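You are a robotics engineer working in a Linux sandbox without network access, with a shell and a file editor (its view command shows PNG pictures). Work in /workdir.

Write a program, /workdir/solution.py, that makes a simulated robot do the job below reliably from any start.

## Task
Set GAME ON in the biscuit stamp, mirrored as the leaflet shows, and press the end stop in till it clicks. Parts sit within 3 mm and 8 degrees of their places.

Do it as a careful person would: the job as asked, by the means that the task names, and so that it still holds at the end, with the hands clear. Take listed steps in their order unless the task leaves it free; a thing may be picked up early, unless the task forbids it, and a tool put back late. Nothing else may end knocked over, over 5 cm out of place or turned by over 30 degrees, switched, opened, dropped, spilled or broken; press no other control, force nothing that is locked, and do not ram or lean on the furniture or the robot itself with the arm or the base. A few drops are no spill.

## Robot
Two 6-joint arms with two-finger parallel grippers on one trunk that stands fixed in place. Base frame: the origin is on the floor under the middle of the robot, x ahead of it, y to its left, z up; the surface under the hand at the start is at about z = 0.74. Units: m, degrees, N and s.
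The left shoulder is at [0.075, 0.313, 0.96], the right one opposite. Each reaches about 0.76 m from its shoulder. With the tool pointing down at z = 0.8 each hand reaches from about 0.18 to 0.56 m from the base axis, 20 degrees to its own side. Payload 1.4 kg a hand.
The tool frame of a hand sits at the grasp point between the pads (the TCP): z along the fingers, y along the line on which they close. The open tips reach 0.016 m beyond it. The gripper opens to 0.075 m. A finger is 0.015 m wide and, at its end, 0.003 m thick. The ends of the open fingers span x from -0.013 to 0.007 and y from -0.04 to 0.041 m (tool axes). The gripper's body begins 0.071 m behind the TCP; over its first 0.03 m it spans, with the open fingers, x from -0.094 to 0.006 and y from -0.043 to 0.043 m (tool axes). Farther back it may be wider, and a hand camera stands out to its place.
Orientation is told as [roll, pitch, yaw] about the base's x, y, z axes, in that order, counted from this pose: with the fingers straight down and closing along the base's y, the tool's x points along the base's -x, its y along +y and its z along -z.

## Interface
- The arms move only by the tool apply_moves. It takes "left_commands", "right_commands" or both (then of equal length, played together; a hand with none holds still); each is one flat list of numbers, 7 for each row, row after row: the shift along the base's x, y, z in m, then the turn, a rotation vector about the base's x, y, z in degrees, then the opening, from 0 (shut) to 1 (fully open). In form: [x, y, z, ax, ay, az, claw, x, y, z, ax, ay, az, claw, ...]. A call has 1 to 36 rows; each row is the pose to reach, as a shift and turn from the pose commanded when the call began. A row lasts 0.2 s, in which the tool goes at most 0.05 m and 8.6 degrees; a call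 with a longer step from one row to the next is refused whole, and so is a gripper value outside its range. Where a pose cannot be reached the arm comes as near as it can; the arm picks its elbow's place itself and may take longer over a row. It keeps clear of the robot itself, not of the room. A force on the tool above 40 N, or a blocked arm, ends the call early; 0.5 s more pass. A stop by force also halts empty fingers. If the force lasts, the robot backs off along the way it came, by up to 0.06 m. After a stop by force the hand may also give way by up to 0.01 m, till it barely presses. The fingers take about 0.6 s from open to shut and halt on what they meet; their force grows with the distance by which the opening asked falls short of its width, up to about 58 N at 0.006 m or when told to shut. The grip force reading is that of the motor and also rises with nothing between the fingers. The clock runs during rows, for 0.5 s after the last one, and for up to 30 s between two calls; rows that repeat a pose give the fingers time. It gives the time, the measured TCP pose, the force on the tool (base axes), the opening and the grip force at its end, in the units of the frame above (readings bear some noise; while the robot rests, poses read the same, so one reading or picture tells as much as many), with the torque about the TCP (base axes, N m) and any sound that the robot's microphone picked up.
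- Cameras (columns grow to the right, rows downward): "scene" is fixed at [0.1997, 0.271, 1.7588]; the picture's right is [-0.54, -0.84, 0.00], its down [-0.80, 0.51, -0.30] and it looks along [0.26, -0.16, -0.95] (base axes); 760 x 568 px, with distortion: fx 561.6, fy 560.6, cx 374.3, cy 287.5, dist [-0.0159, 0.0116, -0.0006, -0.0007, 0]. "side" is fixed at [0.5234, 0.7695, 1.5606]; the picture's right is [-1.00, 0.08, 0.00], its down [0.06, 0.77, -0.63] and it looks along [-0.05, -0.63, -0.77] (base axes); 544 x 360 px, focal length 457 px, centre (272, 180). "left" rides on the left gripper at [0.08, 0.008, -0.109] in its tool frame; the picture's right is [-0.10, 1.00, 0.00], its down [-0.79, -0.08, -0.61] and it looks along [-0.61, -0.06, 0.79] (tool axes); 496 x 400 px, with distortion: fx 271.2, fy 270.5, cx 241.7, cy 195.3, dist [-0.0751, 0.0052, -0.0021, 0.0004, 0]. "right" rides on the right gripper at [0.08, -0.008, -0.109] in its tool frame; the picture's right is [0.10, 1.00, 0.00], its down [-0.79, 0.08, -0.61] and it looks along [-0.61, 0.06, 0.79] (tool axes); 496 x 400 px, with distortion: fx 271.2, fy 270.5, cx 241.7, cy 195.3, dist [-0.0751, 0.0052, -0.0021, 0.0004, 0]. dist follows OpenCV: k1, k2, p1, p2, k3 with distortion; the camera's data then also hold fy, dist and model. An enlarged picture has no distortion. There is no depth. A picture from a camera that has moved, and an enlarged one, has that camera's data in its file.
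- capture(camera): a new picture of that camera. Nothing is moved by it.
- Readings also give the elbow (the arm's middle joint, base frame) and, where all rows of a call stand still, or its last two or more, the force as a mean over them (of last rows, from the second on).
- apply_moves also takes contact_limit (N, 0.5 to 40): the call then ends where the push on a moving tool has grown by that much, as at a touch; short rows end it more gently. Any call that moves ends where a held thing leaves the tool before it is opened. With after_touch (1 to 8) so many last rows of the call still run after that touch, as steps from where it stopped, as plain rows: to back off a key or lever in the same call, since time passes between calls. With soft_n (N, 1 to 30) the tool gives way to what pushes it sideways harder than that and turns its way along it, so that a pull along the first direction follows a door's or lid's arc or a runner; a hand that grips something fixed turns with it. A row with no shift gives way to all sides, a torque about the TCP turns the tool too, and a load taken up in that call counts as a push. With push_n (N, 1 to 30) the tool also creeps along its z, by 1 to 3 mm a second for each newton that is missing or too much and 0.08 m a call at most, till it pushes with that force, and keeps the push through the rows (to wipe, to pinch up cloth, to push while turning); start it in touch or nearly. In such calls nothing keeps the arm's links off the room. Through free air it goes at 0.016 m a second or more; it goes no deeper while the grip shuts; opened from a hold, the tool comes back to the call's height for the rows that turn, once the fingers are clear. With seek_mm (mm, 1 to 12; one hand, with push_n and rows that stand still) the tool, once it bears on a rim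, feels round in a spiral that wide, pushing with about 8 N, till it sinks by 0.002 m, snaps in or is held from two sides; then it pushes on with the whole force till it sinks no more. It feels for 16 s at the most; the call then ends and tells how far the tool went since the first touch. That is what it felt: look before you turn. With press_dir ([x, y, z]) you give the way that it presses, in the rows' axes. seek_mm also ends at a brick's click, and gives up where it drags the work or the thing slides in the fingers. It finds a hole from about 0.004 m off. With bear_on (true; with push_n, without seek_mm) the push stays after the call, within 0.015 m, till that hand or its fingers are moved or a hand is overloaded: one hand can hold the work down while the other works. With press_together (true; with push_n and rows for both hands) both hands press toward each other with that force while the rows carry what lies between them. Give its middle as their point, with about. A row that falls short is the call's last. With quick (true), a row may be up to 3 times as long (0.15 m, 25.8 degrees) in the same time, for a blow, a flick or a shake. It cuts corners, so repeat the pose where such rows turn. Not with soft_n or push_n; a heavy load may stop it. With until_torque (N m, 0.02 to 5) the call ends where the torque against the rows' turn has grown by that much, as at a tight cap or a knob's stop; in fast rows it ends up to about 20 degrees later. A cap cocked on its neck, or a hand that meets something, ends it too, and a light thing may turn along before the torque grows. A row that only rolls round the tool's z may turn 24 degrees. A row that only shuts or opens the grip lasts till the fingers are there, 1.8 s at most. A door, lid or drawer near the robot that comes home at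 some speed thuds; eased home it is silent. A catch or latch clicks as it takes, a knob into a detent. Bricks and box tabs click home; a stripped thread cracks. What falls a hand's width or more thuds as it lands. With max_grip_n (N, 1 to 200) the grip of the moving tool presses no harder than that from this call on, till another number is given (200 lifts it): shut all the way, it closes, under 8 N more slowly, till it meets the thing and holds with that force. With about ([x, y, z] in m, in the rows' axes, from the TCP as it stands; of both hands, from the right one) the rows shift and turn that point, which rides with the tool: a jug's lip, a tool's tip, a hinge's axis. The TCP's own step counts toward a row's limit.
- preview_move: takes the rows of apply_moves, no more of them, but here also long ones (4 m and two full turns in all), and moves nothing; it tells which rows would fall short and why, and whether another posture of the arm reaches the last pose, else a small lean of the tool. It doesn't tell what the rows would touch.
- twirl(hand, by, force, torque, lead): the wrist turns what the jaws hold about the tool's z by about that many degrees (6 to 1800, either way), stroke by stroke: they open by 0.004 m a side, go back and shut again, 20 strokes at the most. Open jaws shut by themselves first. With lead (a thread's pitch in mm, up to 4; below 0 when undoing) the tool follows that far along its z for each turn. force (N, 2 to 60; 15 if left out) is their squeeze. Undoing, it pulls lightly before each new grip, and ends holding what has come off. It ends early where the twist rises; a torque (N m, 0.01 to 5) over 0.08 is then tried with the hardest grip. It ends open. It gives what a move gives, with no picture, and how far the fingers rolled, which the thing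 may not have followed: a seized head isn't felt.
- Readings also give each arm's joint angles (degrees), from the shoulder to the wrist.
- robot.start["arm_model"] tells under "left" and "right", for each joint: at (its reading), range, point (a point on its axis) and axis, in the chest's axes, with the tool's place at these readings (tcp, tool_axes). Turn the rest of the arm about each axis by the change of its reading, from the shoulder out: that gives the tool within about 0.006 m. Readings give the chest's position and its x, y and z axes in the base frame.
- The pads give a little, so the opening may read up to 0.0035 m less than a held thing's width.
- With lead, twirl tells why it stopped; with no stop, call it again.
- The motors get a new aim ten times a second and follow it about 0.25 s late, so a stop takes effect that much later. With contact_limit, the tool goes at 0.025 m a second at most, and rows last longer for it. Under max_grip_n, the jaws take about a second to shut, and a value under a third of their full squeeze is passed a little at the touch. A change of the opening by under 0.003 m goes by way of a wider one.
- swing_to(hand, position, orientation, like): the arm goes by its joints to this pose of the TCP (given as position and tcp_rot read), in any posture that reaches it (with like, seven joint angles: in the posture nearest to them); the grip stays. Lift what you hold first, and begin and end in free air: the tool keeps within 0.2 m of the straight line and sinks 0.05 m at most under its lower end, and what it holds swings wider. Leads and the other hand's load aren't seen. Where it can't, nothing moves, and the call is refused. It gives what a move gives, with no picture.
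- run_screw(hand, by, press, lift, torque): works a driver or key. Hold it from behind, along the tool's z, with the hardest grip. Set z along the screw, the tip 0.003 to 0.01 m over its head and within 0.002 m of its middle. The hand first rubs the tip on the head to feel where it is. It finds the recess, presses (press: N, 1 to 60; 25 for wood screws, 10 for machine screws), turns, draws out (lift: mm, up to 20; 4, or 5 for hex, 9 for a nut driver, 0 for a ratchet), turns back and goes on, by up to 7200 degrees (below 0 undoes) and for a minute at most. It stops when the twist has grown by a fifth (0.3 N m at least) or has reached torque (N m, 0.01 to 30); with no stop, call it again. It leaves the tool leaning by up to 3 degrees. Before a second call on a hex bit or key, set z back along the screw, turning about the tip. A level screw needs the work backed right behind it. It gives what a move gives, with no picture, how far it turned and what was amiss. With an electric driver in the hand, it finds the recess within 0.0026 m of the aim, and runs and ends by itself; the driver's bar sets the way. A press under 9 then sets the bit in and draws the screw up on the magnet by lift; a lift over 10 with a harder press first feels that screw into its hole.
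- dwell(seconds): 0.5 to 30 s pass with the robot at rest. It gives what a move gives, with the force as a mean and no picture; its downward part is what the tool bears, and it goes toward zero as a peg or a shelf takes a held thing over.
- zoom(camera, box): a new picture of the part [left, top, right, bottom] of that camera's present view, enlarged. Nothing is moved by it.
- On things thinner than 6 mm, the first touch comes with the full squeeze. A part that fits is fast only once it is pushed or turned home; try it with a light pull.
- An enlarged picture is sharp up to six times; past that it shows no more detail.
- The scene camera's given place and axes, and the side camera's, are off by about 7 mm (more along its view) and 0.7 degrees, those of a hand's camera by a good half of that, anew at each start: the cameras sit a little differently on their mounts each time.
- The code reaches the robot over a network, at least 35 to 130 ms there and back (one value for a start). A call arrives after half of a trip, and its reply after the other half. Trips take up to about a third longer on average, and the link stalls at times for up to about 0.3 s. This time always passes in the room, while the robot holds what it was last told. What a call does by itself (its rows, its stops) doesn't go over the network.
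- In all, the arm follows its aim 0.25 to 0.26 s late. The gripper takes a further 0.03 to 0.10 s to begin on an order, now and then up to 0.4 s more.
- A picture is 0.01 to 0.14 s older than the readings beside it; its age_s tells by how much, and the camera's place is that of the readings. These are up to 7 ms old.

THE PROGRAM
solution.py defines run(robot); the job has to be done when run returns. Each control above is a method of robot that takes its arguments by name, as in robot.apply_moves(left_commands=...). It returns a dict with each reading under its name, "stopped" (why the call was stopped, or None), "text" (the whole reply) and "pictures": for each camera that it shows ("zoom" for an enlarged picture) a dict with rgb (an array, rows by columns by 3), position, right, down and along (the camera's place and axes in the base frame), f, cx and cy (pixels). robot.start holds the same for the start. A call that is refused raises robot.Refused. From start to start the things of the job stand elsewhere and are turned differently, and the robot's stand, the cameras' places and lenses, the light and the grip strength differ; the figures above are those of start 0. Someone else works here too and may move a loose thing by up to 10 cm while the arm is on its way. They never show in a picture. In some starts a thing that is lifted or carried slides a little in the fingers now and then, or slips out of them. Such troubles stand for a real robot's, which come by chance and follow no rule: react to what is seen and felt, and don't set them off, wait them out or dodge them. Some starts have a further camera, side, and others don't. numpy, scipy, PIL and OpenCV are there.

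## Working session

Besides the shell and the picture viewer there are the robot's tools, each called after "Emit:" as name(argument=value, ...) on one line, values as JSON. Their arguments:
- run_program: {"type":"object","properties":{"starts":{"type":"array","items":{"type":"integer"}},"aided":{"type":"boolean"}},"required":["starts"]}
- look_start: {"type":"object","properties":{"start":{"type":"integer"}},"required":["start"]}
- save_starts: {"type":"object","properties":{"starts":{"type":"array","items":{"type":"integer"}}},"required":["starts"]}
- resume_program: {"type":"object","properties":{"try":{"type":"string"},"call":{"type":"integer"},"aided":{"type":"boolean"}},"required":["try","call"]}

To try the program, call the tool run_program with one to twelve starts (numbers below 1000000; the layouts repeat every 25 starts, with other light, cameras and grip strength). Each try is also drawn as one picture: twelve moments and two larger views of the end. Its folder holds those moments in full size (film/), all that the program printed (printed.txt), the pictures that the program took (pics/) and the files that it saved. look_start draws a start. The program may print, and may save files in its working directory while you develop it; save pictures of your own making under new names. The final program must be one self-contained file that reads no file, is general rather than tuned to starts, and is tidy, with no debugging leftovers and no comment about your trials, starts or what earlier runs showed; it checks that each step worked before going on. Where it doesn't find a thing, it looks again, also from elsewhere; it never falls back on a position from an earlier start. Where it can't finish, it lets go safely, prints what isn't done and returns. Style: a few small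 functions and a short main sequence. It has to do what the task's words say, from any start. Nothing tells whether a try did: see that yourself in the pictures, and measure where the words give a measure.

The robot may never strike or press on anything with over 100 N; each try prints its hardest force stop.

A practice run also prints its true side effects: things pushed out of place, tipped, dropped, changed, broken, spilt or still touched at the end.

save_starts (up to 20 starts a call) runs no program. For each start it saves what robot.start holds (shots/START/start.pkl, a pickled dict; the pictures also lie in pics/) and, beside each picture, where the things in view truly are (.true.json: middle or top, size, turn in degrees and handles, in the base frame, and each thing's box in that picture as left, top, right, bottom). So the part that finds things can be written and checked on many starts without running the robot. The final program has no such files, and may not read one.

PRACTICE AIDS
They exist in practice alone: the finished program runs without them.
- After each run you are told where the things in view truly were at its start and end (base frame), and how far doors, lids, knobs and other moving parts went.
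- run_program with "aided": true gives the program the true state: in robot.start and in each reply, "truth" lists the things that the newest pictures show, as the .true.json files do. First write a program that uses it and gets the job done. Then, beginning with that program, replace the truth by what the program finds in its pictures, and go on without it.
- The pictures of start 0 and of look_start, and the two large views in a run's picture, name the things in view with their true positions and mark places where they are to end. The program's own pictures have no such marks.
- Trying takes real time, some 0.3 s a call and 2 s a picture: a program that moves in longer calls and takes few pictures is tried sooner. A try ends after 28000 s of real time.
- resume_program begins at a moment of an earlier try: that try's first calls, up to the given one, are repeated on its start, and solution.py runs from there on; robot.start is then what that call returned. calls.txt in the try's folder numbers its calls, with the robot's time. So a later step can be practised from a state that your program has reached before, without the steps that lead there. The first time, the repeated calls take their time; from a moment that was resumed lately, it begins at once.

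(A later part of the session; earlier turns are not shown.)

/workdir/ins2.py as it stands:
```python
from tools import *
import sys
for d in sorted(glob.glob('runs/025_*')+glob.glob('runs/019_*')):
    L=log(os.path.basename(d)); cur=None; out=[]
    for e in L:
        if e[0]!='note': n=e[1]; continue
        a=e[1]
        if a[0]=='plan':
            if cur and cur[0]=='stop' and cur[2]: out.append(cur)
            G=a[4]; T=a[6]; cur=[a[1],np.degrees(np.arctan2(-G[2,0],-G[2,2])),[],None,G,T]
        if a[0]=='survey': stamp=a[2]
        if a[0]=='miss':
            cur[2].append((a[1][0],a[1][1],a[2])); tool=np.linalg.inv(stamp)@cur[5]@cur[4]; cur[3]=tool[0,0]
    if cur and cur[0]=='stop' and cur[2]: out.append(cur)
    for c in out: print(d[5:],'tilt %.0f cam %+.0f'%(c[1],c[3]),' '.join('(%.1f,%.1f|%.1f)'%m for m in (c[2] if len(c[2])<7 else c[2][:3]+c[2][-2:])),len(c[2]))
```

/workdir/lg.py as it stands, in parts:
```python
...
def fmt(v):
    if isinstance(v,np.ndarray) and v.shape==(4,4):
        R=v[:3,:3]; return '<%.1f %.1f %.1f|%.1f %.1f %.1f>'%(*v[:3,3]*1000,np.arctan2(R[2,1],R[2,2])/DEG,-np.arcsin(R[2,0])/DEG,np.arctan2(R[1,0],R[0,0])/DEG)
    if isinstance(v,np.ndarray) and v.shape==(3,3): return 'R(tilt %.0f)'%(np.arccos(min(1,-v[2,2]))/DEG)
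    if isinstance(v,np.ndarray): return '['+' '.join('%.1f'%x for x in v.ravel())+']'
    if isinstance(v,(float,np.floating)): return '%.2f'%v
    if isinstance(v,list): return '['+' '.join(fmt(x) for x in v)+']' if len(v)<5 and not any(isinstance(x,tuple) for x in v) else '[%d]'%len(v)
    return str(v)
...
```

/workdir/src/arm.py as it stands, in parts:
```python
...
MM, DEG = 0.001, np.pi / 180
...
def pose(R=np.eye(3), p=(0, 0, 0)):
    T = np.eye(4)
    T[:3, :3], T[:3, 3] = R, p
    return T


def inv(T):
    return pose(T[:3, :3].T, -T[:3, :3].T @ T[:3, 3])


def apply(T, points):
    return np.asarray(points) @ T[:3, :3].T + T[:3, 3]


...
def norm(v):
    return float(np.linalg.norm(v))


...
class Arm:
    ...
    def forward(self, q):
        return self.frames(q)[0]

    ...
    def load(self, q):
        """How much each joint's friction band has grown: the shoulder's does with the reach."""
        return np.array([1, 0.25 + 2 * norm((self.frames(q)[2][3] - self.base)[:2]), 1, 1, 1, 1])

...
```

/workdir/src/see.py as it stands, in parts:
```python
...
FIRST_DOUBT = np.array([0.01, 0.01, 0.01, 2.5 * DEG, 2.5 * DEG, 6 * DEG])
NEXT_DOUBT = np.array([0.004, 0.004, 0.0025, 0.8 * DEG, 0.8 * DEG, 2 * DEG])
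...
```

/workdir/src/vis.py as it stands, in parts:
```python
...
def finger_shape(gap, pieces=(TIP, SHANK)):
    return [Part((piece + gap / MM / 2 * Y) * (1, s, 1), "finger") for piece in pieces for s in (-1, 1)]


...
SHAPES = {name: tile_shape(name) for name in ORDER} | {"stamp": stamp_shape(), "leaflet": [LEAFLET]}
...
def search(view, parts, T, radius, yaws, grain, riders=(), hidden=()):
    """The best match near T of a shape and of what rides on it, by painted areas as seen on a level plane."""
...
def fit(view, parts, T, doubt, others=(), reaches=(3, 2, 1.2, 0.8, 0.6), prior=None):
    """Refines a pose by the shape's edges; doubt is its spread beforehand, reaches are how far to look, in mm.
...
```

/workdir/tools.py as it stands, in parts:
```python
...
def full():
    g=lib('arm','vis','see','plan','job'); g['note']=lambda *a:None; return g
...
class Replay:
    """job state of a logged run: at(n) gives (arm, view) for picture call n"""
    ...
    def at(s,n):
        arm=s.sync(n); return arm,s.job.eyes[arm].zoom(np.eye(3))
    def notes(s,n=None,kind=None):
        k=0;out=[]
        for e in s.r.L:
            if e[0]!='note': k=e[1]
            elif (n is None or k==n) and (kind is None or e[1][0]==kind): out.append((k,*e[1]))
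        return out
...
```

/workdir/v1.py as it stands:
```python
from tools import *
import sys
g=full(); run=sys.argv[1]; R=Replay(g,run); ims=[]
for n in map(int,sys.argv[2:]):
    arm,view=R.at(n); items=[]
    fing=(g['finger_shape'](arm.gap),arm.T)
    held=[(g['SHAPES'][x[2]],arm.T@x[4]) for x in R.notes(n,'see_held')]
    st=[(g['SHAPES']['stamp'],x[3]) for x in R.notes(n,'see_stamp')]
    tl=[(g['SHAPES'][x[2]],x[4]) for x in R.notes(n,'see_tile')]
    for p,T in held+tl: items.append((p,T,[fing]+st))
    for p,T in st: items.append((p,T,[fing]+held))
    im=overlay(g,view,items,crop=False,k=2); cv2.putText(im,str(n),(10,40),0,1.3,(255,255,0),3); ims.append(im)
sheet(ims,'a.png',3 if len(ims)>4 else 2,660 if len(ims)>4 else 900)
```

```bash
cd /workdir && python3 ins2.py | head -0; python3 lg.py 026_start134 survey plan SETBACK gap | cut -c1-200 | awk '/ A |SETBACK/' | head -70
```

```text
15 SETBACK N it is not where it was seen
24 SETBACK N something may have been moved
48 SETBACK N it cannot reach the bay as it is held
66 SETBACK N something may have been moved
256 SETBACK blank the stamp is not where it was seen
332 SETBACK E the right arm stopped: stopped in row 6 (right hand): the held thing left the tool; the commanded pose is now the measured one
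523 survey A <482.6 119.8 740.0|-0.9 0.4 -88.7> <595.1 -92.5 738.6|-0.2 -0.0 -171.9> [12]
523 plan A 4.60 right <4.6 -0.0 27.7|180.0 30.0 -0.0> 0.00 <340.0 -10.0 740.0|0.0 -0.0 -160.0> False
536 SETBACK A it was not gripped squarely
542 survey A <482.6 119.8 740.0|-0.9 0.4 -88.7> <591.6 -92.6 737.8|-0.5 -0.2 -170.4> [12]
542 plan A 6.27 right <5.5 -0.0 27.3|180.0 35.0 -0.0> 0.00 <484.5 48.5 760.0|-0.9 0.4 -88.7> True
557 SETBACK A the fingers did not get round it
563 survey A <482.6 119.8 740.0|-0.9 0.4 -88.7> <590.0 -92.6 737.2|-0.6 -0.5 -177.2> [12]
563 plan A 7.30 right <5.5 -0.0 27.3|180.0 35.0 -0.0> 0.00 <484.5 48.5 760.0|-0.9 0.4 -88.7> True
569 SETBACK A the right arm stopped: stopped in row 3 (right hand): the force on the tool passed its limit at 40 N (the readings are from after the stop); the commanded pose is now the measured one
593 survey A <483.3 102.6 740.0|-0.1 -0.6 -88.8> <592.9 -78.2 740.5|-1.1 1.2 -175.7> [12]
593 plan A 8.22 right <5.5 -0.0 27.3|180.0 35.0 -0.0> 0.00 <484.8 31.6 761.3|-0.1 -0.6 -88.8> True
596 SETBACK A it is not where it was seen
611 survey A <483.2 102.6 740.0|-0.1 -0.7 -88.9> <591.4 -111.2 739.9|0.0 -0.1 -177.0> [15]
611 SETBACK A it or the bay is out of reach
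637 survey A <483.3 102.6 740.0|-0.1 -0.7 -88.9> <594.3 -86.3 740.3|-0.0 1.9 -177.0> [12]
637 plan A 9.42 right <5.5 -0.0 27.3|180.0 35.0 -0.0> 0.00 <484.7 31.7 761.4|-0.1 -0.7 -88.9> True
640 SETBACK A it is not where it was seen
661 survey A <483.3 102.6 740.0|-0.1 -0.7 -88.9> <590.9 -75.9 740.4|-0.1 2.1 -177.2> [12]
661 plan A 10.50 right <5.5 -0.0 27.3|180.0 35.0 -0.0> 0.00 <484.7 31.7 761.4|-0.1 -0.7 -88.9> True
664 SETBACK A something may have been moved
671 survey A <482.6 119.8 740.0|-0.8 0.4 -88.7> <589.0 -92.2 739.7|-0.2 -0.2 -177.1> [12]
671 plan A 11.30 right <5.5 -0.0 27.3|180.0 35.0 -0.0> 0.00 <484.5 48.5 760.0|-0.8 0.4 -88.7> True
683 SETBACK A it was not gripped squarely
689 survey A <482.6 119.8 740.0|-0.9 0.4 -88.7> <589.1 -92.3 739.1|-0.3 -0.4 -177.3> [13]
689 plan A 12.24 right <7.4 -0.0 26.3|180.0 35.0 -0.0> 0.00 <484.5 48.5 760.0|-0.9 0.4 -88.7> True
728 survey A <483.0 119.8 740.0|-0.9 0.4 -88.6> <485.4 49.6 756.6|-0.8 0.7 -88.1> [12]
757 survey A <482.9 120.0 740.0|-0.7 0.4 -88.5> <483.9 93.2 757.0|-0.8 0.4 -88.4> [12]Exception ignored on flushing sys.stdout:
BrokenPipeError: [Errno 32] Broken pipe
```

View /workdir/runs/026_start134/film.png

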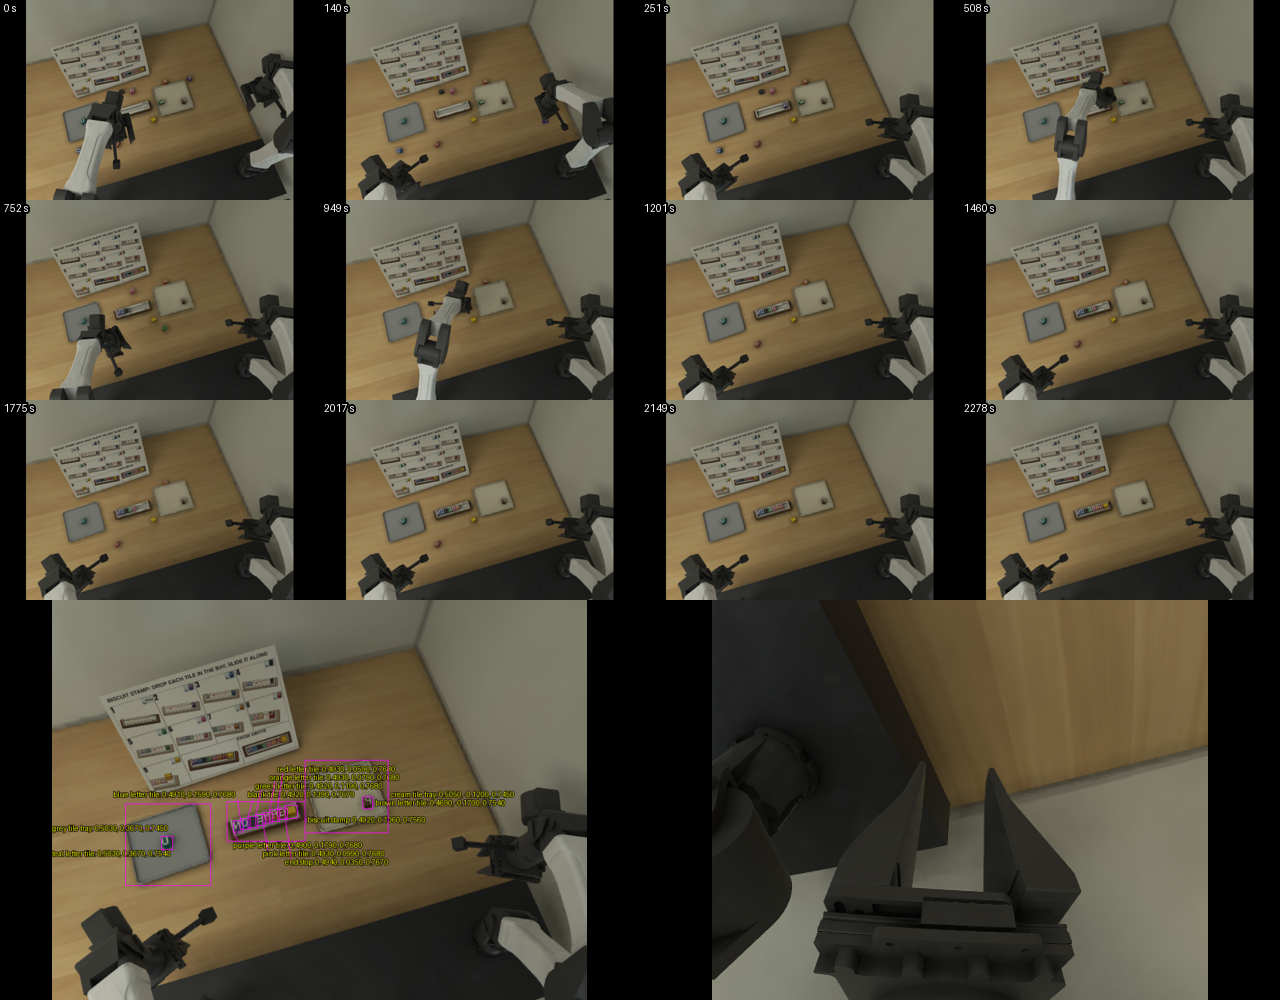

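```bash
cd /workdir && python3 lg.py 026_start134 523 571 moves | cut -c1-190; python3 lg.py 026_start134 671 706 moves | cut -c1-190; python3 v1.py 026_start134 526 528 547 566 568 676
```

```text
523 tile scene A 1.39 <595.1 -92.5 738.6|-0.2 -0.0 -171.9>
523 fallen scene A 0.33 <586.4 -88.9 760.8|178.2 21.5 -171.6>
523 survey A <482.6 119.8 740.0|-0.9 0.4 -88.7> <595.1 -92.5 738.6|-0.2 -0.0 -171.9> [12]
523 off A [188.8 107.8 -15.2 0.8 0.5 -83.2]
523 plan A 4.60 right <4.6 -0.0 27.7|180.0 30.0 -0.0> 0.00 <340.0 -10.0 740.0|0.0 -0.0 -160.0> False
   524 r t=1118 rows=36 cmd=[298.8 174.3 -79.2] p=[504.5 -152.8 853.4] F=[-4.8 -2.2 -0.8] gap=36.6  
   525 r t=1121 rows=15 cmd=[89.1 59.1 -32.4] p=[603.3 -94.5 826.5] F=[-7.6 -4.9 0.4] gap=36.6  
526 see_tile A 0.43 <627.1 -92.4 729.7|-3.4 0.0 -177.9> <27.5 -1.9 95.8|-179.6 29.6 6.9> 0.73
   527 r t=1124 rows=6 cmd=[26.0 -3.3 -45.5] p=[620.4 -94.6 781.1] F=[-7.5 -2.5 1.5] gap=36.6  
528 see_tile A 0.25 <632.1 -98.9 731.2|-3.5 -0.2 -175.9> <14.7 -7.8 48.7|178.8 30.2 -2.3> 0.61
   529 r t=1125 rows=3 cmd=[2.9 1.1 -15.4] p=[628.7 -91.3 767.4] F=[1.3 -0.3 1.6] gap=36.6  
   530 r t=1126 rows=3 cmd=[-11.1 -6.8 -4.3] p=[626.1 -92.6 764.2] F=[4.0 2.2 1.6] gap=36.6  
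   531 r t=1128 rows=3 cmd=[0.8 0.3 -5.2] p=[625.8 -92.6 763.8] F=[-2.9 -0.1 2.2] gap=36.6  
   532 r t=1129 rows=3 cmd=[-3.4 -1.6 -6.3] p=[625.7 -92.7 763.4] F=[-4.3 0.7 3.6] gap=36.6  
   533 r t=1130 rows=3 cmd=[0.1 -0.3 -4.8] p=[625.4 -92.6 763.0] F=[-4.1 -2.0 4.4] gap=36.6  
   534 r t=1131 rows=3 cmd=[2.2 0.3 9.0] p=[626.2 -92.4 763.7] F=[4.9 3.0 4.3] gap=36.6  
   535 r t=1132 rows=3 cmd=[-3.8 -1.8 -6.1] p=[625.4 -92.8 763.1] F=[-8.3 -2.5 3.4] gap=36.6  
535 closing <15.3 -1.8 29.7|-179.8 30.2 0.0> <9.8 0.0 26.3|180.0 30.0 -0.0>
   536 r t=1135 rows=2 cmd=[0.0 0.0 0.0] p=[625.0 -98.8 762.1] F=[-4.1 -1.1 4.6] gap=0.0  
536 gap 0.00 22.00
536 SETBACK A it was not gripped squarely
   537 r t=1137 rows=8 cmd=[9.1 3.4 81.2] p=[625.7 -98.0 832.2] F=[-6.0 -2.3 1.4] gap=0.0  
   538 r t=1145 rows=36 cmd=[-253.7 -134.9 72.7] p=[373.8 -232.8 891.2] F=[3.1 0.7 -0.1] gap=0.0  
   539 r t=1150 rows=21 cmd=[-161.2 -84.0 32.0] p=[214.1 -322.0 926.4] F=[1.5 0.9 1.6] gap=0.0  
541 stamp scene [0.87] [0.07]
542 tile scene A 1.59 <591.6 -92.6 737.8|-0.5 -0.2 -170.4>
542 fallen scene A 0.56 <594.2 -86.2 755.1|107.7 0.2 -80.3>
542 survey A <482.6 119.8 740.0|-0.9 0.4 -88.7> <591.6 -92.6 737.8|-0.5 -0.2 -170.4> [12]
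542 off A [188.8 104.3 -16.1 0.5 0.4 -81.7]
542 plan A 6.27 right <5.5 -0.0 27.3|180.0 35.0 -0.0> 0.00 <484.5 48.5 760.0|-0.9 0.4 -88.7> True
   543 r t=1170 rows=36 cmd=[304.4 164.7 -84.0] p=[503.6 -157.1 844.1] F=[-4.7 -1.5 -0.6] gap=35.9  
   544 r t=1174 rows=15 cmd=[101.3 62.9 -39.4] p=[616.2 -95.4 811.4] F=[-5.8 -3.4 -0.1] gap=35.9  
545 see_tile A 0.30 <631.3 -91.5 727.9|-4.1 -0.1 -177.0> <34.5 0.7 77.6|-179.2 34.3 8.0> 0.57
   546 r t=1176 rows=6 cmd=[14.6 -7.4 -35.6] p=[621.9 -95.2 773.3] F=[-6.9 -2.3 1.1] gap=35.9  
547 see_tile A 0.16 <641.6 -101.3 730.1|-4.1 -0.1 -176.8> <7.5 -10.0 46.3|179.6 33.7 -0.1> 0.53
   548 r t=1178 rows=3 cmd=[0.5 0.2 -2.7] p=[624.0 -94.8 773.3] F=[-5.5 -1.5 2.1] gap=35.9  
   549 r t=1179 rows=3 cmd=[2.1 0.8 -1.1] p=[630.2 -92.9 776.3] F=[-2.9 -0.9 2.0] gap=35.9  
   550 r t=1180 rows=3 cmd=[-9.9 -3.4 -6.6] p=[628.2 -93.9 774.5] F=[-1.4 -0.7 0.5] gap=35.9  
551 see_tile A 0.09 <643.2 -101.8 727.9|-4.1 -0.2 -177.1> <14.3 -12.0 45.9|-180.0 35.2 -0.3> 0.56
   552 r t=1182 rows=3 cmd=[3.4 4.7 -8.3] p=[624.8 -94.6 764.7] F=[-3.5 -1.4 3.8] gap=35.9  
   553 r t=1183 rows=3 cmd=[1.0 0.4 -9.5] p=[625.1 -94.4 763.2] F=[-12.0 -3.1 5.9] gap=35.9  
   554 r t=1184 rows=3 cmd=[-6.8 -2.5 -11.3] p=[624.9 -94.6 762.7] F=[-10.4 -3.3 8.8] gap=35.9  
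   555 r t=1186 rows=3 cmd=[4.4 1.9 12.6] p=[625.2 -94.7 763.7] F=[-7.0 -1.8 6.9] gap=35.9  
   556 r t=1187 rows=3 cmd=[-4.7 -1.2 -10.8] p=[624.8 -94.0 762.9] F=[-8.9 -2.0 7.6] gap=35.9  
   557 r t=1188 rows=3 cmd=[3.4 1.1 9.2] p=[625.5 -94.3 763.6] F=[-0.6 1.2 6.3] gap=35.9  
557 closing <15.0 0.0 33.0|179.9 34.0 0.1> <11.2 0.0 25.6|180.0 35.0 -0.0>
557 SETBACK A the fingers did not get round it
   558 r t=1190 rows=8 cmd=[4.5 1.5 103.4] p=[620.8 -95.4 818.2] F=[-0.8 0.6 -2.6] gap=35.9  
   559 r t=1198 rows=36 cmd=[-307.6 -165.3 57.3] p=[323.9 -260.2 898.9] F=[3.1 0.6 0.5] gap=35.9  
   560 r t=1201 rows=13 cmd=[-110.6 -58.5 27.4] p=[214.3 -321.5 927.2] F=[2.2 0.3 1.2] gap=35.9  
562 stamp scene [0.87] [0.06]
563 tile scene A 1.48 <590.0 -92.6 737.2|-0.6 -0.5 -177.2>
563 fallen scene A 0.62 <593.0 -87.0 755.2|108.4 2.0 -87.0>
563 survey A <482.6 119.8 740.0|-0.9 0.4 -88.7> <590.0 -92.6 737.2|-0.6 -0.5 -177.2> [12]
563 off A [188.7 102.7 -16.8 0.2 0.4 -88.4]
563 plan A 7.30 right <5.5 -0.0 27.3|180.0 35.0 -0.0> 0.00 <484.5 48.5 760.0|-0.9 0.4 -88.7> True
   564 r t=1222 rows=36 cmd=[291.6 156.4 -81.8] p=[493.5 -164.8 846.7] F=[-4.4 -2.4 0.8] gap=35.9  
   565 r t=1226 rows=19 cmd=[118.8 72.4 -47.9] p=[621.2 -93.8 806.5] F=[-8.4 -2.7 0.2] gap=35.9  
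566 see_tile A 0.36 <628.2 -95.1 730.5|-1.4 -0.4 179.4> <36.4 -2.1 67.1|-178.7 34.0 4.1> 0.50
   567 r t=1228 rows=5 cmd=[3.6 -13.1 -31.5] p=[624.1 -98.0 780.8] F=[1.1 -0.3 1.2] gap=35.9  
568 see_tile A 0.36 <608.4 -102.6 742.2|-1.8 0.1 -178.7> <34.7 -5.6 22.7|178.0 34.5 -2.6> 0.50
   569 r t=1230 rows=7 cmd=[-20.2 -2.8 28.4] p=[613.9 -101.2 764.7] F=[-1.9 0.3 0.4] gap=35.9 stopped in row 3 (right hand): the force on the tool passed its limit at 40 N (the readings are 
569 SETBACK A the right arm stopped: stopped in row 3 (right hand): the force on the tool passed its limit at 40 N (the readings are from after the stop); the commanded pose is now the measu
   570 l t=1231 rows=1 cmd=[0.0 0.0 0.0] p=[291.4 266.9 889.6] F=[-2.5 -0.7 -1.1] gap=0.0  
   571 l t=1232 rows=2 cmd=[0.0 0.0 0.0] p=[293.7 270.1 890.0] F=[-3.7 0.6 -0.9] gap=0.0  
671 tile scene A 0.43 <330.0 238.7 740.0|0.0 0.0 -134.5>
671 fallen scene A 0.28 <592.6 -80.8 755.1|105.6 -0.3 -95.0>
671 fallen scene A 0.31 <592.8 -80.9 755.1|105.9 -0.3 -94.4>
671 fallen scene A 0.15 <309.8 218.6 750.0|81.7 88.7 126.7>
671 survey A <482.6 119.8 740.0|-0.8 0.4 -88.7> <589.0 -92.2 739.7|-0.2 -0.2 -177.1> [12]
671 off A [188.3 101.7 -14.4 0.6 0.4 -88.3]
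671 plan A 11.30 right <5.5 -0.0 27.3|180.0 35.0 -0.0> 0.00 <484.5 48.5 760.0|-0.8 0.4 -88.7> True
   672 r t=1839 rows=36 cmd=[292.0 154.8 -74.5] p=[493.3 -166.6 852.6] F=[-4.7 -2.1 0.7] gap=35.9  
   673 r t=1843 rows=18 cmd=[118.6 72.0 -43.8] p=[620.1 -94.7 813.9] F=[-7.7 -4.3 0.6] gap=35.9  
674 see_tile A 0.37 <627.5 -94.5 730.6|-2.6 -0.2 -178.7> <41.2 -0.7 72.8|178.7 34.8 1.7> 0.48
   675 r t=1846 rows=5 cmd=[1.1 -6.8 -42.6] p=[621.8 -95.1 777.9] F=[1.1 0.4 1.8] gap=35.9  
676 see_tile A 0.15 <629.2 -98.9 731.6|-2.5 -0.3 -177.3> <20.2 -6.2 42.0|179.3 35.0 -1.8> 0.51
   677 r t=1847 rows=3 cmd=[0.9 -3.5 -11.7] p=[621.0 -96.2 765.5] F=[0.4 -0.6 1.6] gap=35.9  
   678 r t=1848 rows=3 cmd=[1.0 -0.6 -7.6] p=[622.0 -96.0 763.5] F=[0.6 0.9 5.2] gap=35.9  
   679 r t=1850 rows=3 cmd=[0.0 0.0 -5.5] p=[622.0 -95.9 763.0] F=[-0.8 1.4 7.1] gap=35.9  
   680 r t=1851 rows=3 cmd=[-5.1 -1.9 -7.3] p=[621.5 -96.1 762.4] F=[-5.6 -1.8 8.1] gap=35.9  
   681 r t=1852 rows=3 cmd=[6.9 2.6 13.1] p=[622.1 -96.1 763.2] F=[-3.4 0.2 6.8] gap=35.9  
   682 r t=1853 rows=3 cmd=[-4.7 -1.8 -7.3] p=[622.0 -96.2 762.7] F=[-2.1 -0.3 6.3] gap=35.9  
682 closing <13.5 0.2 29.7|179.6 34.6 -0.3> <11.2 0.0 25.6|180.0 35.0 -0.0>
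   683 r t=1856 rows=2 cmd=[0.0 0.0 0.0] p=[624.0 -97.6 762.7] F=[-4.2 -1.5 5.7] gap=0.0  
683 gap 0.00 22.00
683 SETBACK A it was not gripped squarely
   684 r t=1858 rows=8 cmd=[10.5 4.1 108.3] p=[622.4 -98.9 823.3] F=[-1.5 1.1 -1.5] gap=0.0  
   685 r t=1866 rows=36 cmd=[-309.8 -162.2 53.5] p=[325.6 -261.8 898.1] F=[2.0 0.4 0.9] gap=0.0  
   686 r t=1869 rows=13 cmd=[-111.2 -57.1 26.0] p=[214.6 -323.6 926.4] F=[1.6 -0.1 1.5] gap=0.0  
688 stamp scene [0.88] [0.07]
689 tile scene A 1.45 <589.1 -92.3 739.1|-0.3 -0.4 -177.3>
689 fallen scene A 0.32 <592.6 -80.9 755.1|104.9 -0.3 -94.5>
689 survey A <482.6 119.8 740.0|-0.9 0.4 -88.7> <589.1 -92.3 739.1|-0.3 -0.4 -177.3> [13]
689 off A [188.4 101.8 -14.8 0.4 0.3 -88.6]
689 plan A 12.24 right <7.4 -0.0 26.3|180.0 35.0 -0.0> 0.00 <484.5 48.5 760.0|-0.9 0.4 -88.7> True
   690 r t=1890 rows=36 cmd=[293.5 154.8 -76.5] p=[494.6 -167.2 851.2] F=[-4.8 -1.2 0.3] gap=36.1  
   691 r t=1894 rows=18 cmd=[117.9 71.8 -44.9] p=[622.4 -96.2 813.1] F=[-7.6 -3.1 -0.1] gap=36.1  
692 see_tile A 0.35 <627.8 -94.6 730.0|-2.2 -0.2 -179.1> <42.5 0.8 71.6|179.3 34.7 2.0> 0.50
   693 r t=1896 rows=5 cmd=[1.1 -5.9 -39.2] p=[623.4 -96.3 779.7] F=[1.7 0.6 1.5] gap=36.1  
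694 see_tile A 0.40 <608.8 -102.3 742.0|-2.7 0.4 -178.2> <33.5 -7.1 22.4|178.7 34.5 -1.1> 0.51
   695 r t=1899 rows=7 cmd=[-17.6 -7.3 30.1] p=[598.3 -105.4 779.7] F=[5.4 4.0 -1.2] gap=36.1  
   696 r t=1900 rows=3 cmd=[4.4 1.7 6.6] p=[601.2 -104.3 784.1] F=[5.0 3.4 -1.8] gap=36.1  
   697 r t=1901 rows=3 cmd=[1.7 0.7 1.0] p=[602.6 -104.1 784.8] F=[4.9 2.7 -1.8] gap=36.1  
698 see_tile A 0.38 <606.8 -102.0 747.4|-2.8 0.6 -178.6> <18.9 0.2 32.6|-179.8 36.0 0.5> 0.35
   699 r t=1903 rows=3 cmd=[-8.7 -1.2 -4.5] p=[600.4 -104.3 783.7] F=[4.7 2.7 -1.7] gap=36.1  
   700 r t=1904 rows=3 cmd=[5.7 2.8 -5.6] p=[601.6 -102.1 777.9] F=[6.2 2.6 -0.5] gap=36.1  
   701 r t=1905 rows=3 cmd=[-0.6 -3.9 -3.1] p=[599.2 -104.1 773.6] F=[4.3 1.2 -1.7] gap=36.1  
701 closing <9.8 0.2 25.5|-178.9 36.7 0.4> <11.2 0.0 25.6|180.0 35.0 -0.0>
   702 r t=1907 rows=2 cmd=[0.0 0.0 0.0] p=[599.4 -105.0 773.6] F=[4.5 1.9 0.3] gap=21.3  
702 gap 21.30 22.00
   703 r t=1909 rows=6 cmd=[0.1 -0.2 60.7] p=[598.6 -105.4 829.0] F=[-1.4 0.6 -2.6] gap=21.3  
704 see_held A 0.57 <8.9 0.0 25.8|-179.8 35.1 -0.1> [-0.2 0.0 -0.0 0.1 0.1 -0.1]
   705 r t=1916 rows=27 cmd=[-108.5 150.0 -17.3] p=[500.0 39.4 838.6] F=[-7.0 -3.7 -0.2] gap=21.3  
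706 see_stamp 0.77 <495.1 121.0 748.4|1.9 2.6 -88.5>
```

View /workdir/pics/a.png

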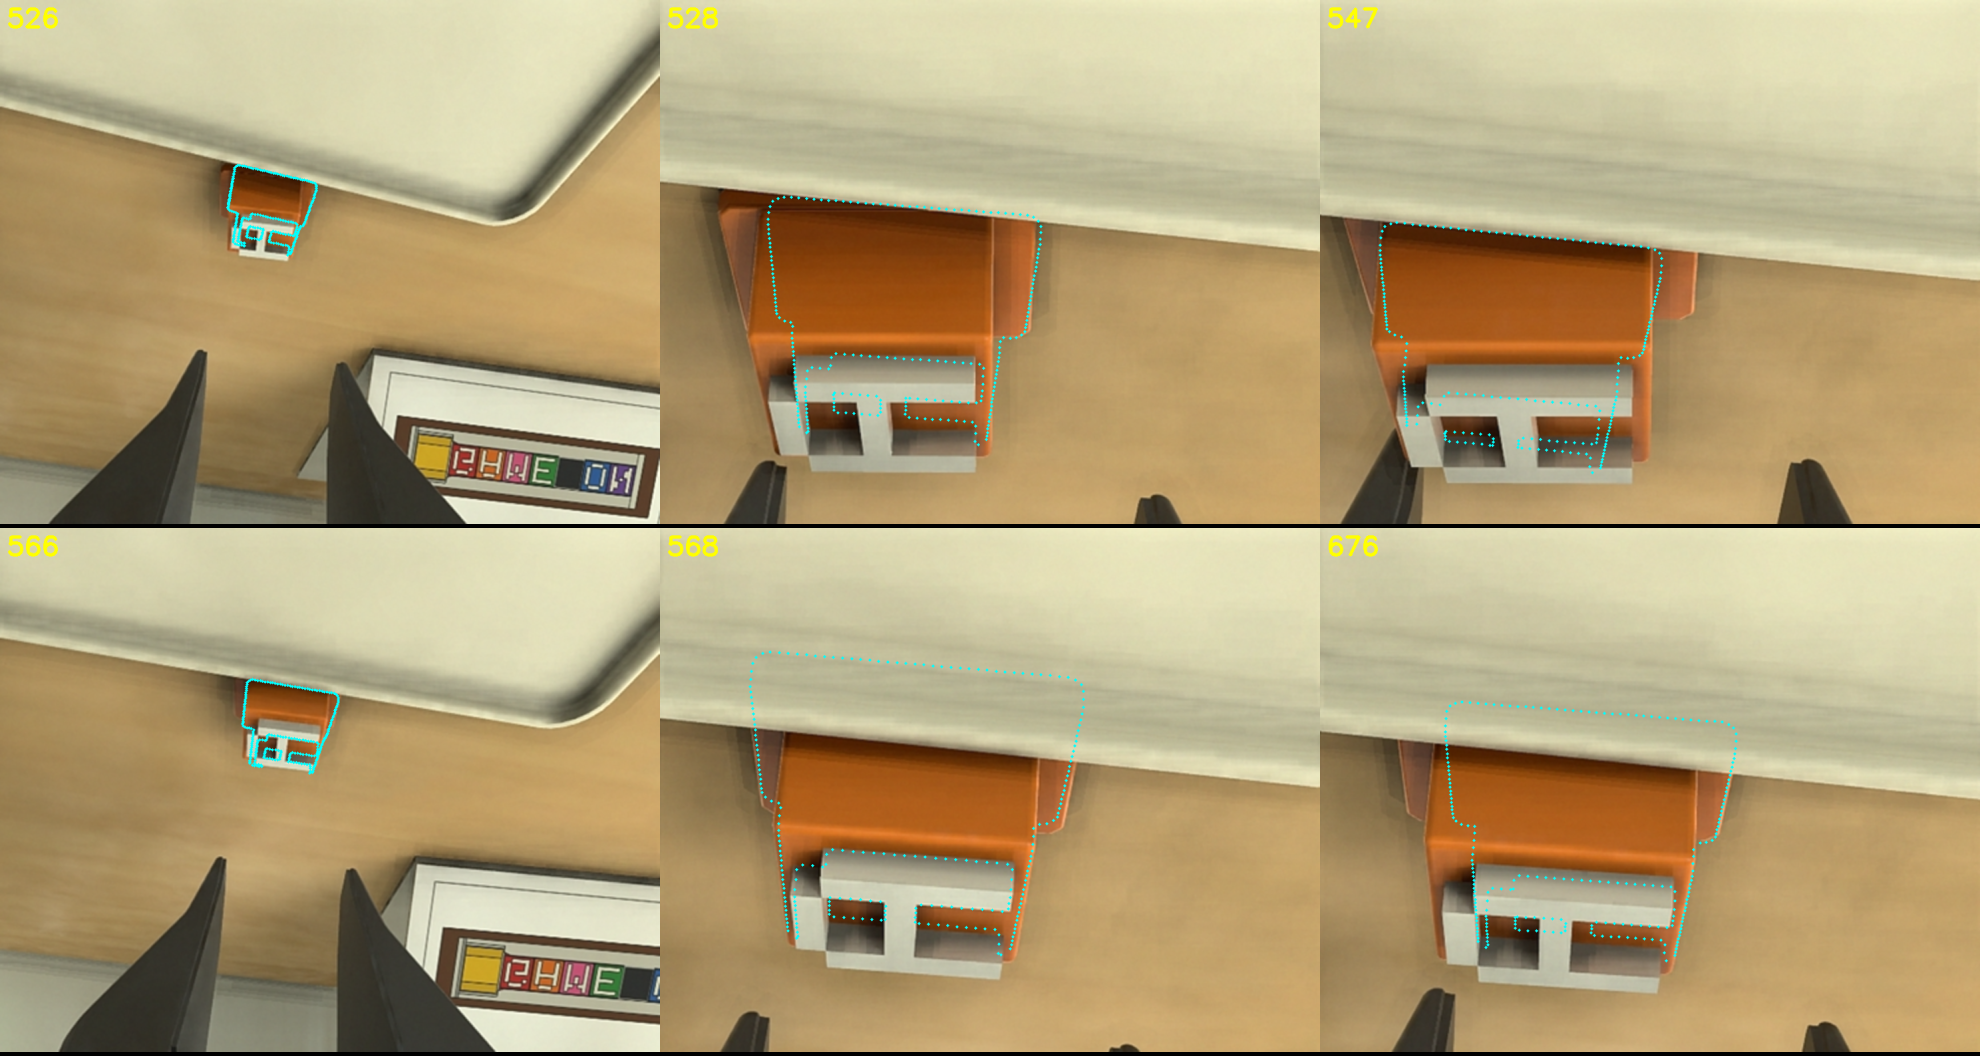

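```bash
cd /workdir && cat > u1.py <<'E'
from tools import *
import sys,copy
from lg import fmt
g=full(); globals().update(g)
def upper(parts,h):
    out=[copy.copy(p) for p in parts]
    for p in out: p.marks=p.marks[p.marks[:,0,2]>h]
    return out
def cases(run):
    R=Replay(g,run); out=[]; prev=None
    for x in R.notes():
        if x[1]=='survey': tile=x[4]; prev=None
        if x[1]=='see_tile':
            out.append((x[0],x[2],x[3],x[4],x[6],prev,tile)); prev=x[4] if prev is None or x[3]>0.35 else prev
    return R,out
if __name__=='__main__':
    R,cs=cases(sys.argv[1]); lo,hi=int(sys.argv[2]),int(sys.argv[3])
    for n,name,share,seen,score,prev,tile in cs:
        if not lo<=n<=hi: continue
        arm,view=R.at(n); fingers=[(finger_shape(arm.gap),arm.T)]
        T=prev if prev is not None else pose(tile[:3,:3],tile[:3,3]+np.array([17,-8,0])*MM)
        radius=0.04*(prev is None)
        yaws, doubt = (np.arange(-12, 13, 4), FIRST_DOUBT) if radius else (np.zeros(1), NEXT_DOUBT)
        sc,found=search(view,SHAPES[name],T,radius or 0.01,yaws*DEG,0.7*MM,hidden=fingers)
        eye=apply(inv(found),view.T[:3,3]); print(n,name,'elev %.0f'%np.degrees(np.arcsin(eye[2]/norm(eye))),'logged %.2f'%share,fmt(seen),'found',fmt(found))
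        for h in (0.006,0.01):
            for d in (0,-0.012,-0.024):
                ray=found[:3,3]+0.018*Z-view.T[:3,3]; st=pose(found[:3,:3],found[:3,3]+d*ray/norm(ray))
                s,P=fit(view,upper(SHAPES[name],h),st,doubt,fingers,(5,3,2,1.2,0.8,0.6)); print('    ',h,d,'%.2f'%s,fmt(P))
E
OMP_NUM_THREADS=1 python3 u1.py 026_start134 520 568 | cut -c1-150
```

```text
526 A elev 45 logged 0.43 <627.1 -92.4 729.7|-3.4 0.0 -177.9> found <619.1 -96.3 738.6|-0.2 -0.0 -171.9>
     0.006 0 0.45 <612.2 -97.6 744.5|-1.1 1.6 -172.2>
     0.006 -0.012 0.39 <610.4 -97.9 746.0|-1.1 1.3 -172.0>
     0.006 -0.024 0.37 <607.6 -98.5 748.4|-0.7 0.7 -172.7>
     0.01 0 0.45 <612.2 -97.6 744.5|-1.1 1.6 -172.2>
     0.01 -0.012 0.39 <610.4 -97.9 746.0|-1.1 1.3 -172.0>
     0.01 -0.024 0.37 <607.6 -98.5 748.4|-0.7 0.7 -172.7>
528 A elev 37 logged 0.25 <632.1 -98.9 731.2|-3.5 -0.2 -175.9> found <634.8 -100.1 729.7|-3.4 0.0 -177.9>
     0.006 0 0.15 <634.7 -99.6 729.8|-3.4 0.0 -177.9>
     0.006 -0.012 0.33 <616.2 -102.3 741.7|-3.2 0.2 -175.3>
     0.006 -0.024 0.70 <612.1 -102.6 744.3|-3.3 0.1 -173.5>
     0.01 0 0.15 <634.7 -99.6 729.8|-3.4 0.0 -177.9>
     0.01 -0.012 0.33 <616.2 -102.3 741.7|-3.2 0.2 -175.3>
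     0.01 -0.024 0.70 <612.1 -102.6 744.3|-3.3 0.1 -173.5>
545 A elev 41 logged 0.30 <631.3 -91.5 727.9|-4.1 -0.1 -177.0> found <617.0 -96.4 737.8|-0.5 -0.2 -170.4>
     0.006 0 0.48 <607.2 -98.5 745.0|-1.2 2.0 -170.5>
     0.006 -0.012 0.45 <606.3 -98.7 745.7|-1.1 1.8 -170.6>
     0.006 -0.024 0.39 <605.0 -99.1 746.6|-0.8 1.5 -170.9>
     0.01 0 0.48 <607.2 -98.5 745.0|-1.2 2.0 -170.5>
     0.01 -0.012 0.45 <606.3 -98.7 745.7|-1.1 1.8 -170.6>
     0.01 -0.024 0.39 <605.0 -99.1 746.6|-0.8 1.5 -170.9>
547 A elev 31 logged 0.16 <641.6 -101.3 730.1|-4.1 -0.1 -176.8> found <641.1 -101.3 727.9|-4.1 -0.1 -177.0>
     0.006 0 0.19 <640.6 -97.8 727.5|-4.0 -0.1 -176.6>
     0.006 -0.012 0.20 <629.6 -99.6 733.0|-4.0 -0.1 -176.5>
     0.006 -0.024 0.59 <607.8 -103.3 744.2|-3.8 0.1 -172.7>
     0.01 0 0.19 <640.6 -97.8 727.5|-4.0 -0.1 -176.6>
     0.01 -0.012 0.20 <629.6 -99.6 733.0|-4.0 -0.1 -176.5>
     0.01 -0.024 0.59 <607.8 -103.3 744.2|-3.8 0.1 -172.7>
551 A elev 32 logged 0.09 <643.2 -101.8 727.9|-4.1 -0.2 -177.1> found <641.1 -101.3 727.9|-4.1 -0.1 -177.0>
     0.006 0 0.03 <640.0 -99.7 727.2|-4.0 -0.1 -176.9>
     0.006 -0.012 0.26 <628.7 -98.3 732.7|-4.0 -0.1 -176.8>
     0.006 -0.024 0.57 <607.5 -103.1 743.9|-3.7 0.1 -172.8>
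     0.01 0 0.02 <639.9 -101.4 727.2|-4.1 -0.1 -176.9>
     0.01 -0.012 0.04 <629.2 -101.9 732.5|-4.0 -0.1 -176.9>
     0.01 -0.024 0.63 <606.7 -103.0 744.2|-3.9 0.1 -171.8>
566 A elev 42 logged 0.36 <628.2 -95.1 730.5|-1.4 -0.4 179.4> found <615.4 -97.8 737.2|-0.6 -0.5 -177.2>
     0.006 0 0.39 <604.6 -98.5 745.2|-1.5 1.6 -177.4>
     0.006 -0.012 0.36 <604.1 -98.6 745.5|-1.4 1.5 -177.4>
     0.006 -0.024 0.35 <603.3 -98.7 746.1|-1.3 1.3 -177.5>
     0.01 0 0.39 <604.6 -98.5 745.2|-1.5 1.6 -177.4>
     0.01 -0.012 0.36 <604.1 -98.6 745.5|-1.4 1.5 -177.4>
     0.01 -0.024 0.35 <603.3 -98.7 746.1|-1.3 1.3 -177.5>
568 A elev 34 logged 0.36 <608.4 -102.6 742.2|-1.8 0.1 -178.7> found <631.7 -104.2 730.5|-1.4 -0.4 179.4>
     0.006 0 0.19 <616.1 -103.0 737.8|-0.9 -0.0 177.7>
     0.006 -0.012 0.64 <606.9 -102.7 743.0|-1.3 -0.1 -178.7>
     0.006 -0.024 0.64 <605.5 -102.7 743.7|-1.5 -0.2 -178.3>
     0.01 0 0.19 <616.1 -103.0 737.8|-0.9 -0.0 177.7>
     0.01 -0.012 0.64 <606.9 -102.7 743.0|-1.3 -0.1 -178.7>
     0.01 -0.024 0.64 <605.5 -102.7 743.7|-1.5 -0.2 -178.3>
```

```bash
cd /workdir && cat > u2.py <<'E'
from u1 import *
for run in sys.argv[1:]:
  for d in sorted(glob.glob('runs/'+run)):
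    run=os.path.basename(d); R,cs=cases(run); rows=[]
    for i,(n,name,share,seen,score,prev,tile) in enumerate(cs):
        if share+score<0.8 and prev is None: continue
        j=i
        while j+1<len(cs) and cs[j+1][5] is not None: j+=1
        final=cs[j][3]
        arm,view=R.at(n); fingers=[(finger_shape(arm.gap),arm.T)]
        T=prev if prev is not None else pose(tile[:3,:3],(*final[:2,3],tile[2,3]))
        radius=0.04*(prev is None)
        yaws, doubt = (np.arange(-12, 13, 4), FIRST_DOUBT) if radius else (np.zeros(1), NEXT_DOUBT)
        sc,found=search(view,SHAPES[name],T,radius or 0.01,yaws*DEG,0.7*MM,hidden=fingers)
        s,P=fit(view,upper(SHAPES[name],0.006),found,doubt,fingers,(5,3,2,1.2,0.8,0.6))
        rows.append((run,n,name,prev is None,share,s,norm((P-seen)[:3,3])/MM,norm((seen-final)[:3,3])/MM,norm((P-final)[:3,3])/MM,cs[j][2]))
    pickle.dump(rows,open(f'/tmp/u_{run}.pkl','wb'))
E
(OMP_NUM_THREADS=1 python3 u2.py '025_*' & OMP_NUM_THREADS=1 python3 u2.py '026_*'; wait) 2>&1 | tail -5
cat > u3.py <<'E'
import pickle,glob,numpy as np
rows=[r for f in sorted(glob.glob('/tmp/u_*.pkl')) for r in pickle.load(open(f,'rb'))]
for first in (True,False):
    a=np.array([r[4:] for r in rows if r[3]==first]); print(first,len(a)); print(np.percentile(a,[2,10,50,90,98],axis=0).round(2))
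for r in rows:
    if r[4]<0.55 or r[6]>5: print(*r[:4],*['%.2f'%v for v in r[4:]])
E
python3 u3.py
```

```text
True 261
[[ 0.38  0.27  0.13  0.07  0.47  0.39]
 [ 0.56  0.42  0.34  0.86  0.99  0.64]
 [ 0.78  0.71  1.14  2.17  2.34  0.92]
 [ 0.98  1.    3.15  4.96  4.67  0.99]
 [ 1.    1.   20.16  6.94  8.65  1.  ]]
False 342
[[0.4  0.29 0.06 0.   0.06 0.38]
 [0.62 0.61 0.1  0.   0.12 0.62]
 [0.92 0.92 0.38 0.   0.5  0.92]
 [0.99 1.   1.09 0.74 1.32 0.99]
 [1.   1.   3.18 2.04 4.   1.  ]]
025_start37 413 G True 0.67 0.78 6.18 5.86 1.64 0.98
025_start37 477 stop False 0.45 0.51 1.86 4.18 4.74 0.48
025_start37 480 stop False 0.52 0.59 1.10 0.23 1.29 0.48
025_start37 482 stop False 0.48 0.55 1.45 0.00 1.45 0.48
025_start39 15 N True 0.50 0.72 0.84 2.98 2.32 0.60
025_start39 336 M True 0.46 0.36 3.63 1.71 2.81 0.47
025_start39 338 M False 0.47 0.63 0.24 0.00 0.24 0.47
025_start39 545 stop True 0.89 0.79 10.01 1.41 10.95 0.93
025_start41 378 M True 0.52 0.46 0.82 1.67 1.51 0.76
025_start43 87 O True 0.75 0.65 6.18 4.57 3.74 0.93
025_start43 300 M True 0.46 0.42 0.88 6.12 5.48 0.53
025_start43 302 M False 0.52 0.72 1.09 0.77 1.71 0.53
025_start43 304 M False 0.53 0.69 0.65 0.00 0.65 0.53
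025_start45 421 A True 0.37 0.23 1.30 2.19 2.58 0.51
025_start45 423 A False 0.51 0.46 0.38 0.00 0.38 0.51
025_start46 233 blank False 0.54 1.00 0.54 0.00 0.54 0.54
026_start125 420 A True 0.55 0.46 1.10 1.04 0.32 0.68
026_start126 310 M True 0.49 0.37 1.96 1.80 2.76 0.62
026_start126 508 stop False 0.49 0.29 0.91 0.00 0.91 0.49
026_start128 155 blank False 0.53 1.00 0.27 0.34 0.30 0.52
026_start128 157 blank False 0.52 1.00 0.10 0.00 0.10 0.52
026_start128 346 A True 0.38 0.28 0.60 0.96 0.54 0.64
026_start128 367 A True 0.55 0.36 0.35 0.75 0.63 0.84
026_start128 433 G True 0.53 0.33 1.47 1.93 1.29 0.76
026_start129 433 G True 0.50 0.26 3.15 1.18 2.87 0.75
026_start130 227 E True 0.82 0.40 22.70 6.69 25.99 0.34
026_start130 229 E False 0.34 0.29 4.65 0.00 4.65 0.34
026_start132 305 M True 0.55 0.41 0.84 0.92 1.20 0.71
026_start134 526 A True 0.43 0.41 23.23 8.36 25.61 0.25
026_start134 528 A False 0.25 0.15 3.03 0.00 3.03 0.25
026_start134 545 A True 0.30 0.48 30.32 15.71 40.02 0.09
026_start134 547 A False 0.16 0.19 4.47 2.68 4.75 0.09
026_start134 551 A False 0.09 0.03 3.85 0.00 3.85 0.09
026_start134 566 A True 0.36 0.41 27.90 24.22 6.20 0.36
026_start134 568 A False 0.36 0.19 8.89 0.00 8.89 0.36
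026_start134 664 A True 0.42 0.49 5.49 0.00 5.49 0.42
026_start134 674 A True 0.37 0.40 26.05 4.75 26.67 0.15
026_start134 676 A False 0.15 0.19 11.95 0.00 11.95 0.15
026_start134 692 A True 0.35 0.43 27.77 28.26 4.51 0.38
026_start134 694 A False 0.40 0.20 7.86 5.83 12.88 0.38
026_start134 698 A False 0.38 0.33 7.89 0.00 7.89 0.38
026_start135 15 N True 0.51 0.26 0.94 1.44 0.73 0.55
026_start136 296 M True 0.52 0.38 1.41 0.94 2.10 0.50
026_start136 298 M False 0.50 0.83 0.87 0.00 0.87 0.50
026_start136 393 A True 0.43 0.20 2.45 3.18 2.65 0.70
026_start136 457 G True 0.49 0.25 2.55 3.35 4.60 0.74
026_start136 478 G True 0.52 0.33 0.91 1.00 0.96 0.74
```

```bash
cd /workdir && cat > d1.py <<'E'
from tools import *
g=full(); globals().update(g)
run='026_start134'; R=Replay(g,run); arm=R.job.arms[1]
aims=[x for x in R.notes(None,'aim') if x[2]=='right']
for n in (569,695):
    i=[k for k,x in enumerate(aims) if x[0]==n][0]; a0,q0=aims[i-1][3:5]; a1,q1=aims[i][3:5]
    print(n,'q0',q0/DEG,'\n slack0',(a0-q0)/DEG,'\n daim',(a1-a0)/DEG,'\n dq',(q1-q0)/DEG)
    q=q0.copy(); zs=[]
    for s in np.linspace(0,1,11):
        a=a0+s*(a1-a0); ld=arm.load(q); q=np.clip(q,a-arm.band[0]*ld,a+arm.band[1]*ld); zs.append(arm.forward(q)[2,3]/MM)
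    print(' z',np.round(zs))
E
python3 d1.py; python3 lg.py 026_start134 12 70 survey plan see_tile see_stamp see_held SETBACK | cut -c1-170;  python3 lg.py 026_start134 235 262 survey plan see_stamp SETBACK slide| cut -c1-170;
```

```text
569 q0 [ 21.5  65.3 -36.5 -61.7 -11.5 -19.3] 
 slack0 [-0.3   1.26  1.   -1.16 -0.44 -0.67] 
 daim [  0.   -11.13  16.33  -8.58   2.32   2.8 ] 
 dq [ 0.  -0.1  3.4 -1.8  0.1  0. ]
 z [780. 772. 763. 757. 760. 763. 766. 769. 772. 775. 778.]
695 q0 [ 21.3  64.6 -34.7 -63.5  -9.9 -18. ] 
 slack0 [-0.29  1.04  1.28 -1.36  0.59 -0.89] 
 daim [  0.   -10.73  15.22  -7.83   0.34   2.09] 
 dq [ 0.  -7.6 15.2 -8.1  0.5  0.6]
 z [777. 770. 762. 757. 760. 764. 767. 770. 773. 776. 779.]
12 survey N <483.0 120.0 740.0|-0.7 0.4 -88.5> <578.6 -230.4 737.6|-0.1 -0.3 132.7> [17]
12 plan N 2.00 right <0.0 3.7 27.8|180.0 25.0 90.0> 0.00 <485.1 48.6 760.0|0.7 -0.4 91.5> True
15 see_tile N 0.00 <577.2 -210.1 737.6|-0.1 -0.3 132.7> <20.9 16.2 83.6|-155.0 0.4 89.8> 0.29
15 SETBACK N it is not where it was seen
21 survey N <482.9 120.0 740.0|-0.7 0.4 -88.5> <602.6 -319.0 737.8|-0.0 -0.3 139.7> [17]
21 plan N 2.30 right <0.0 3.7 27.8|180.0 25.0 90.0> 0.00 <485.0 48.7 760.0|0.7 -0.4 91.5> True
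24 see_tile N 0.80 <622.8 -333.6 743.6|-1.6 2.2 139.7> <26.6 -26.3 74.2|-156.4 -2.3 88.8> 0.79
24 SETBACK N something may have been moved
29 survey N <482.9 120.0 740.0|-0.7 0.4 -88.5> <603.5 -319.7 736.0|-0.0 -0.4 139.7> [17]
29 plan N 2.36 right <4.3 -0.0 27.2|180.0 30.0 -0.0> 0.00 <485.0 48.7 760.0|-0.7 0.4 -88.5> True
32 see_tile N 0.94 <622.6 -335.3 743.6|-2.4 2.0 139.7> <35.2 -0.0 73.5|177.5 27.3 -0.3> 0.85
34 see_tile N 0.87 <621.0 -339.0 746.4|-2.5 2.1 139.5> <14.5 -0.3 39.3|179.4 29.2 0.0> 0.88
43 see_held N 0.88 <11.7 -0.0 24.9|-180.0 30.4 -0.1> [1.8 -0.0 -0.8 0.0 0.4 -0.1]
46 see_stamp 0.90 <496.3 121.7 747.3|1.8 1.9 -88.3>
48 see_stamp 0.83 <495.4 119.9 749.8|2.1 2.0 -88.4>
48 see_held N 0.75 <12.2 0.0 25.7|179.9 25.5 -0.1> [0.6 0.1 0.7 -0.1 -4.9 0.0]
48 SETBACK N it cannot reach the bay as it is held
52 survey N <482.9 120.0 740.0|-0.7 0.4 -88.5> <0.0 0.0 0.0|0.0 -0.0 0.0> [18]
52 plan N 3.07 right <0.0 0.0 28.4|-180.0 25.5 -0.1> 0.00 <340.0 -10.0 740.0|0.0 -0.0 160.0> False
63 survey N <482.9 120.0 740.0|-0.7 0.4 -88.5> <344.2 -7.7 740.6|-0.3 -0.7 160.2> [17]
63 plan N 0.85 left <-0.0 -1.9 27.8|180.0 15.0 -90.0> 0.00 <485.0 48.7 760.1|-0.7 0.4 -88.5> True
66 see_tile N 0.76 <355.0 -32.0 740.8|-0.6 2.5 160.6> <-1.4 7.7 95.3|164.6 -3.0 -89.5> 0.82
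66 SETBACK N something may have been moved
245 see_stamp 0.97 <493.8 97.9 744.2|1.8 0.2 -88.2>
247 see_stamp 0.90 <493.0 97.4 744.6|1.9 0.4 -88.0>
252 see_stamp 0.60 <492.5 97.0 744.4|1.9 0.5 -88.0>
256 see_stamp 0.43 <492.7 97.3 744.5|2.3 0.4 -87.9>
256 SETBACK blank the stamp is not where it was seen
260 survey blank <482.6 119.8 740.0|-0.8 0.4 -88.8> <0.0 0.0 0.0|0.0 -0.0 0.0> [16]
260 plan blank 2.30 left <-5.4 -0.0 24.1|180.0 29.7 -180.0> 0.00 <484.4 48.5 760.0|-0.8 0.4 -88.8> True
```

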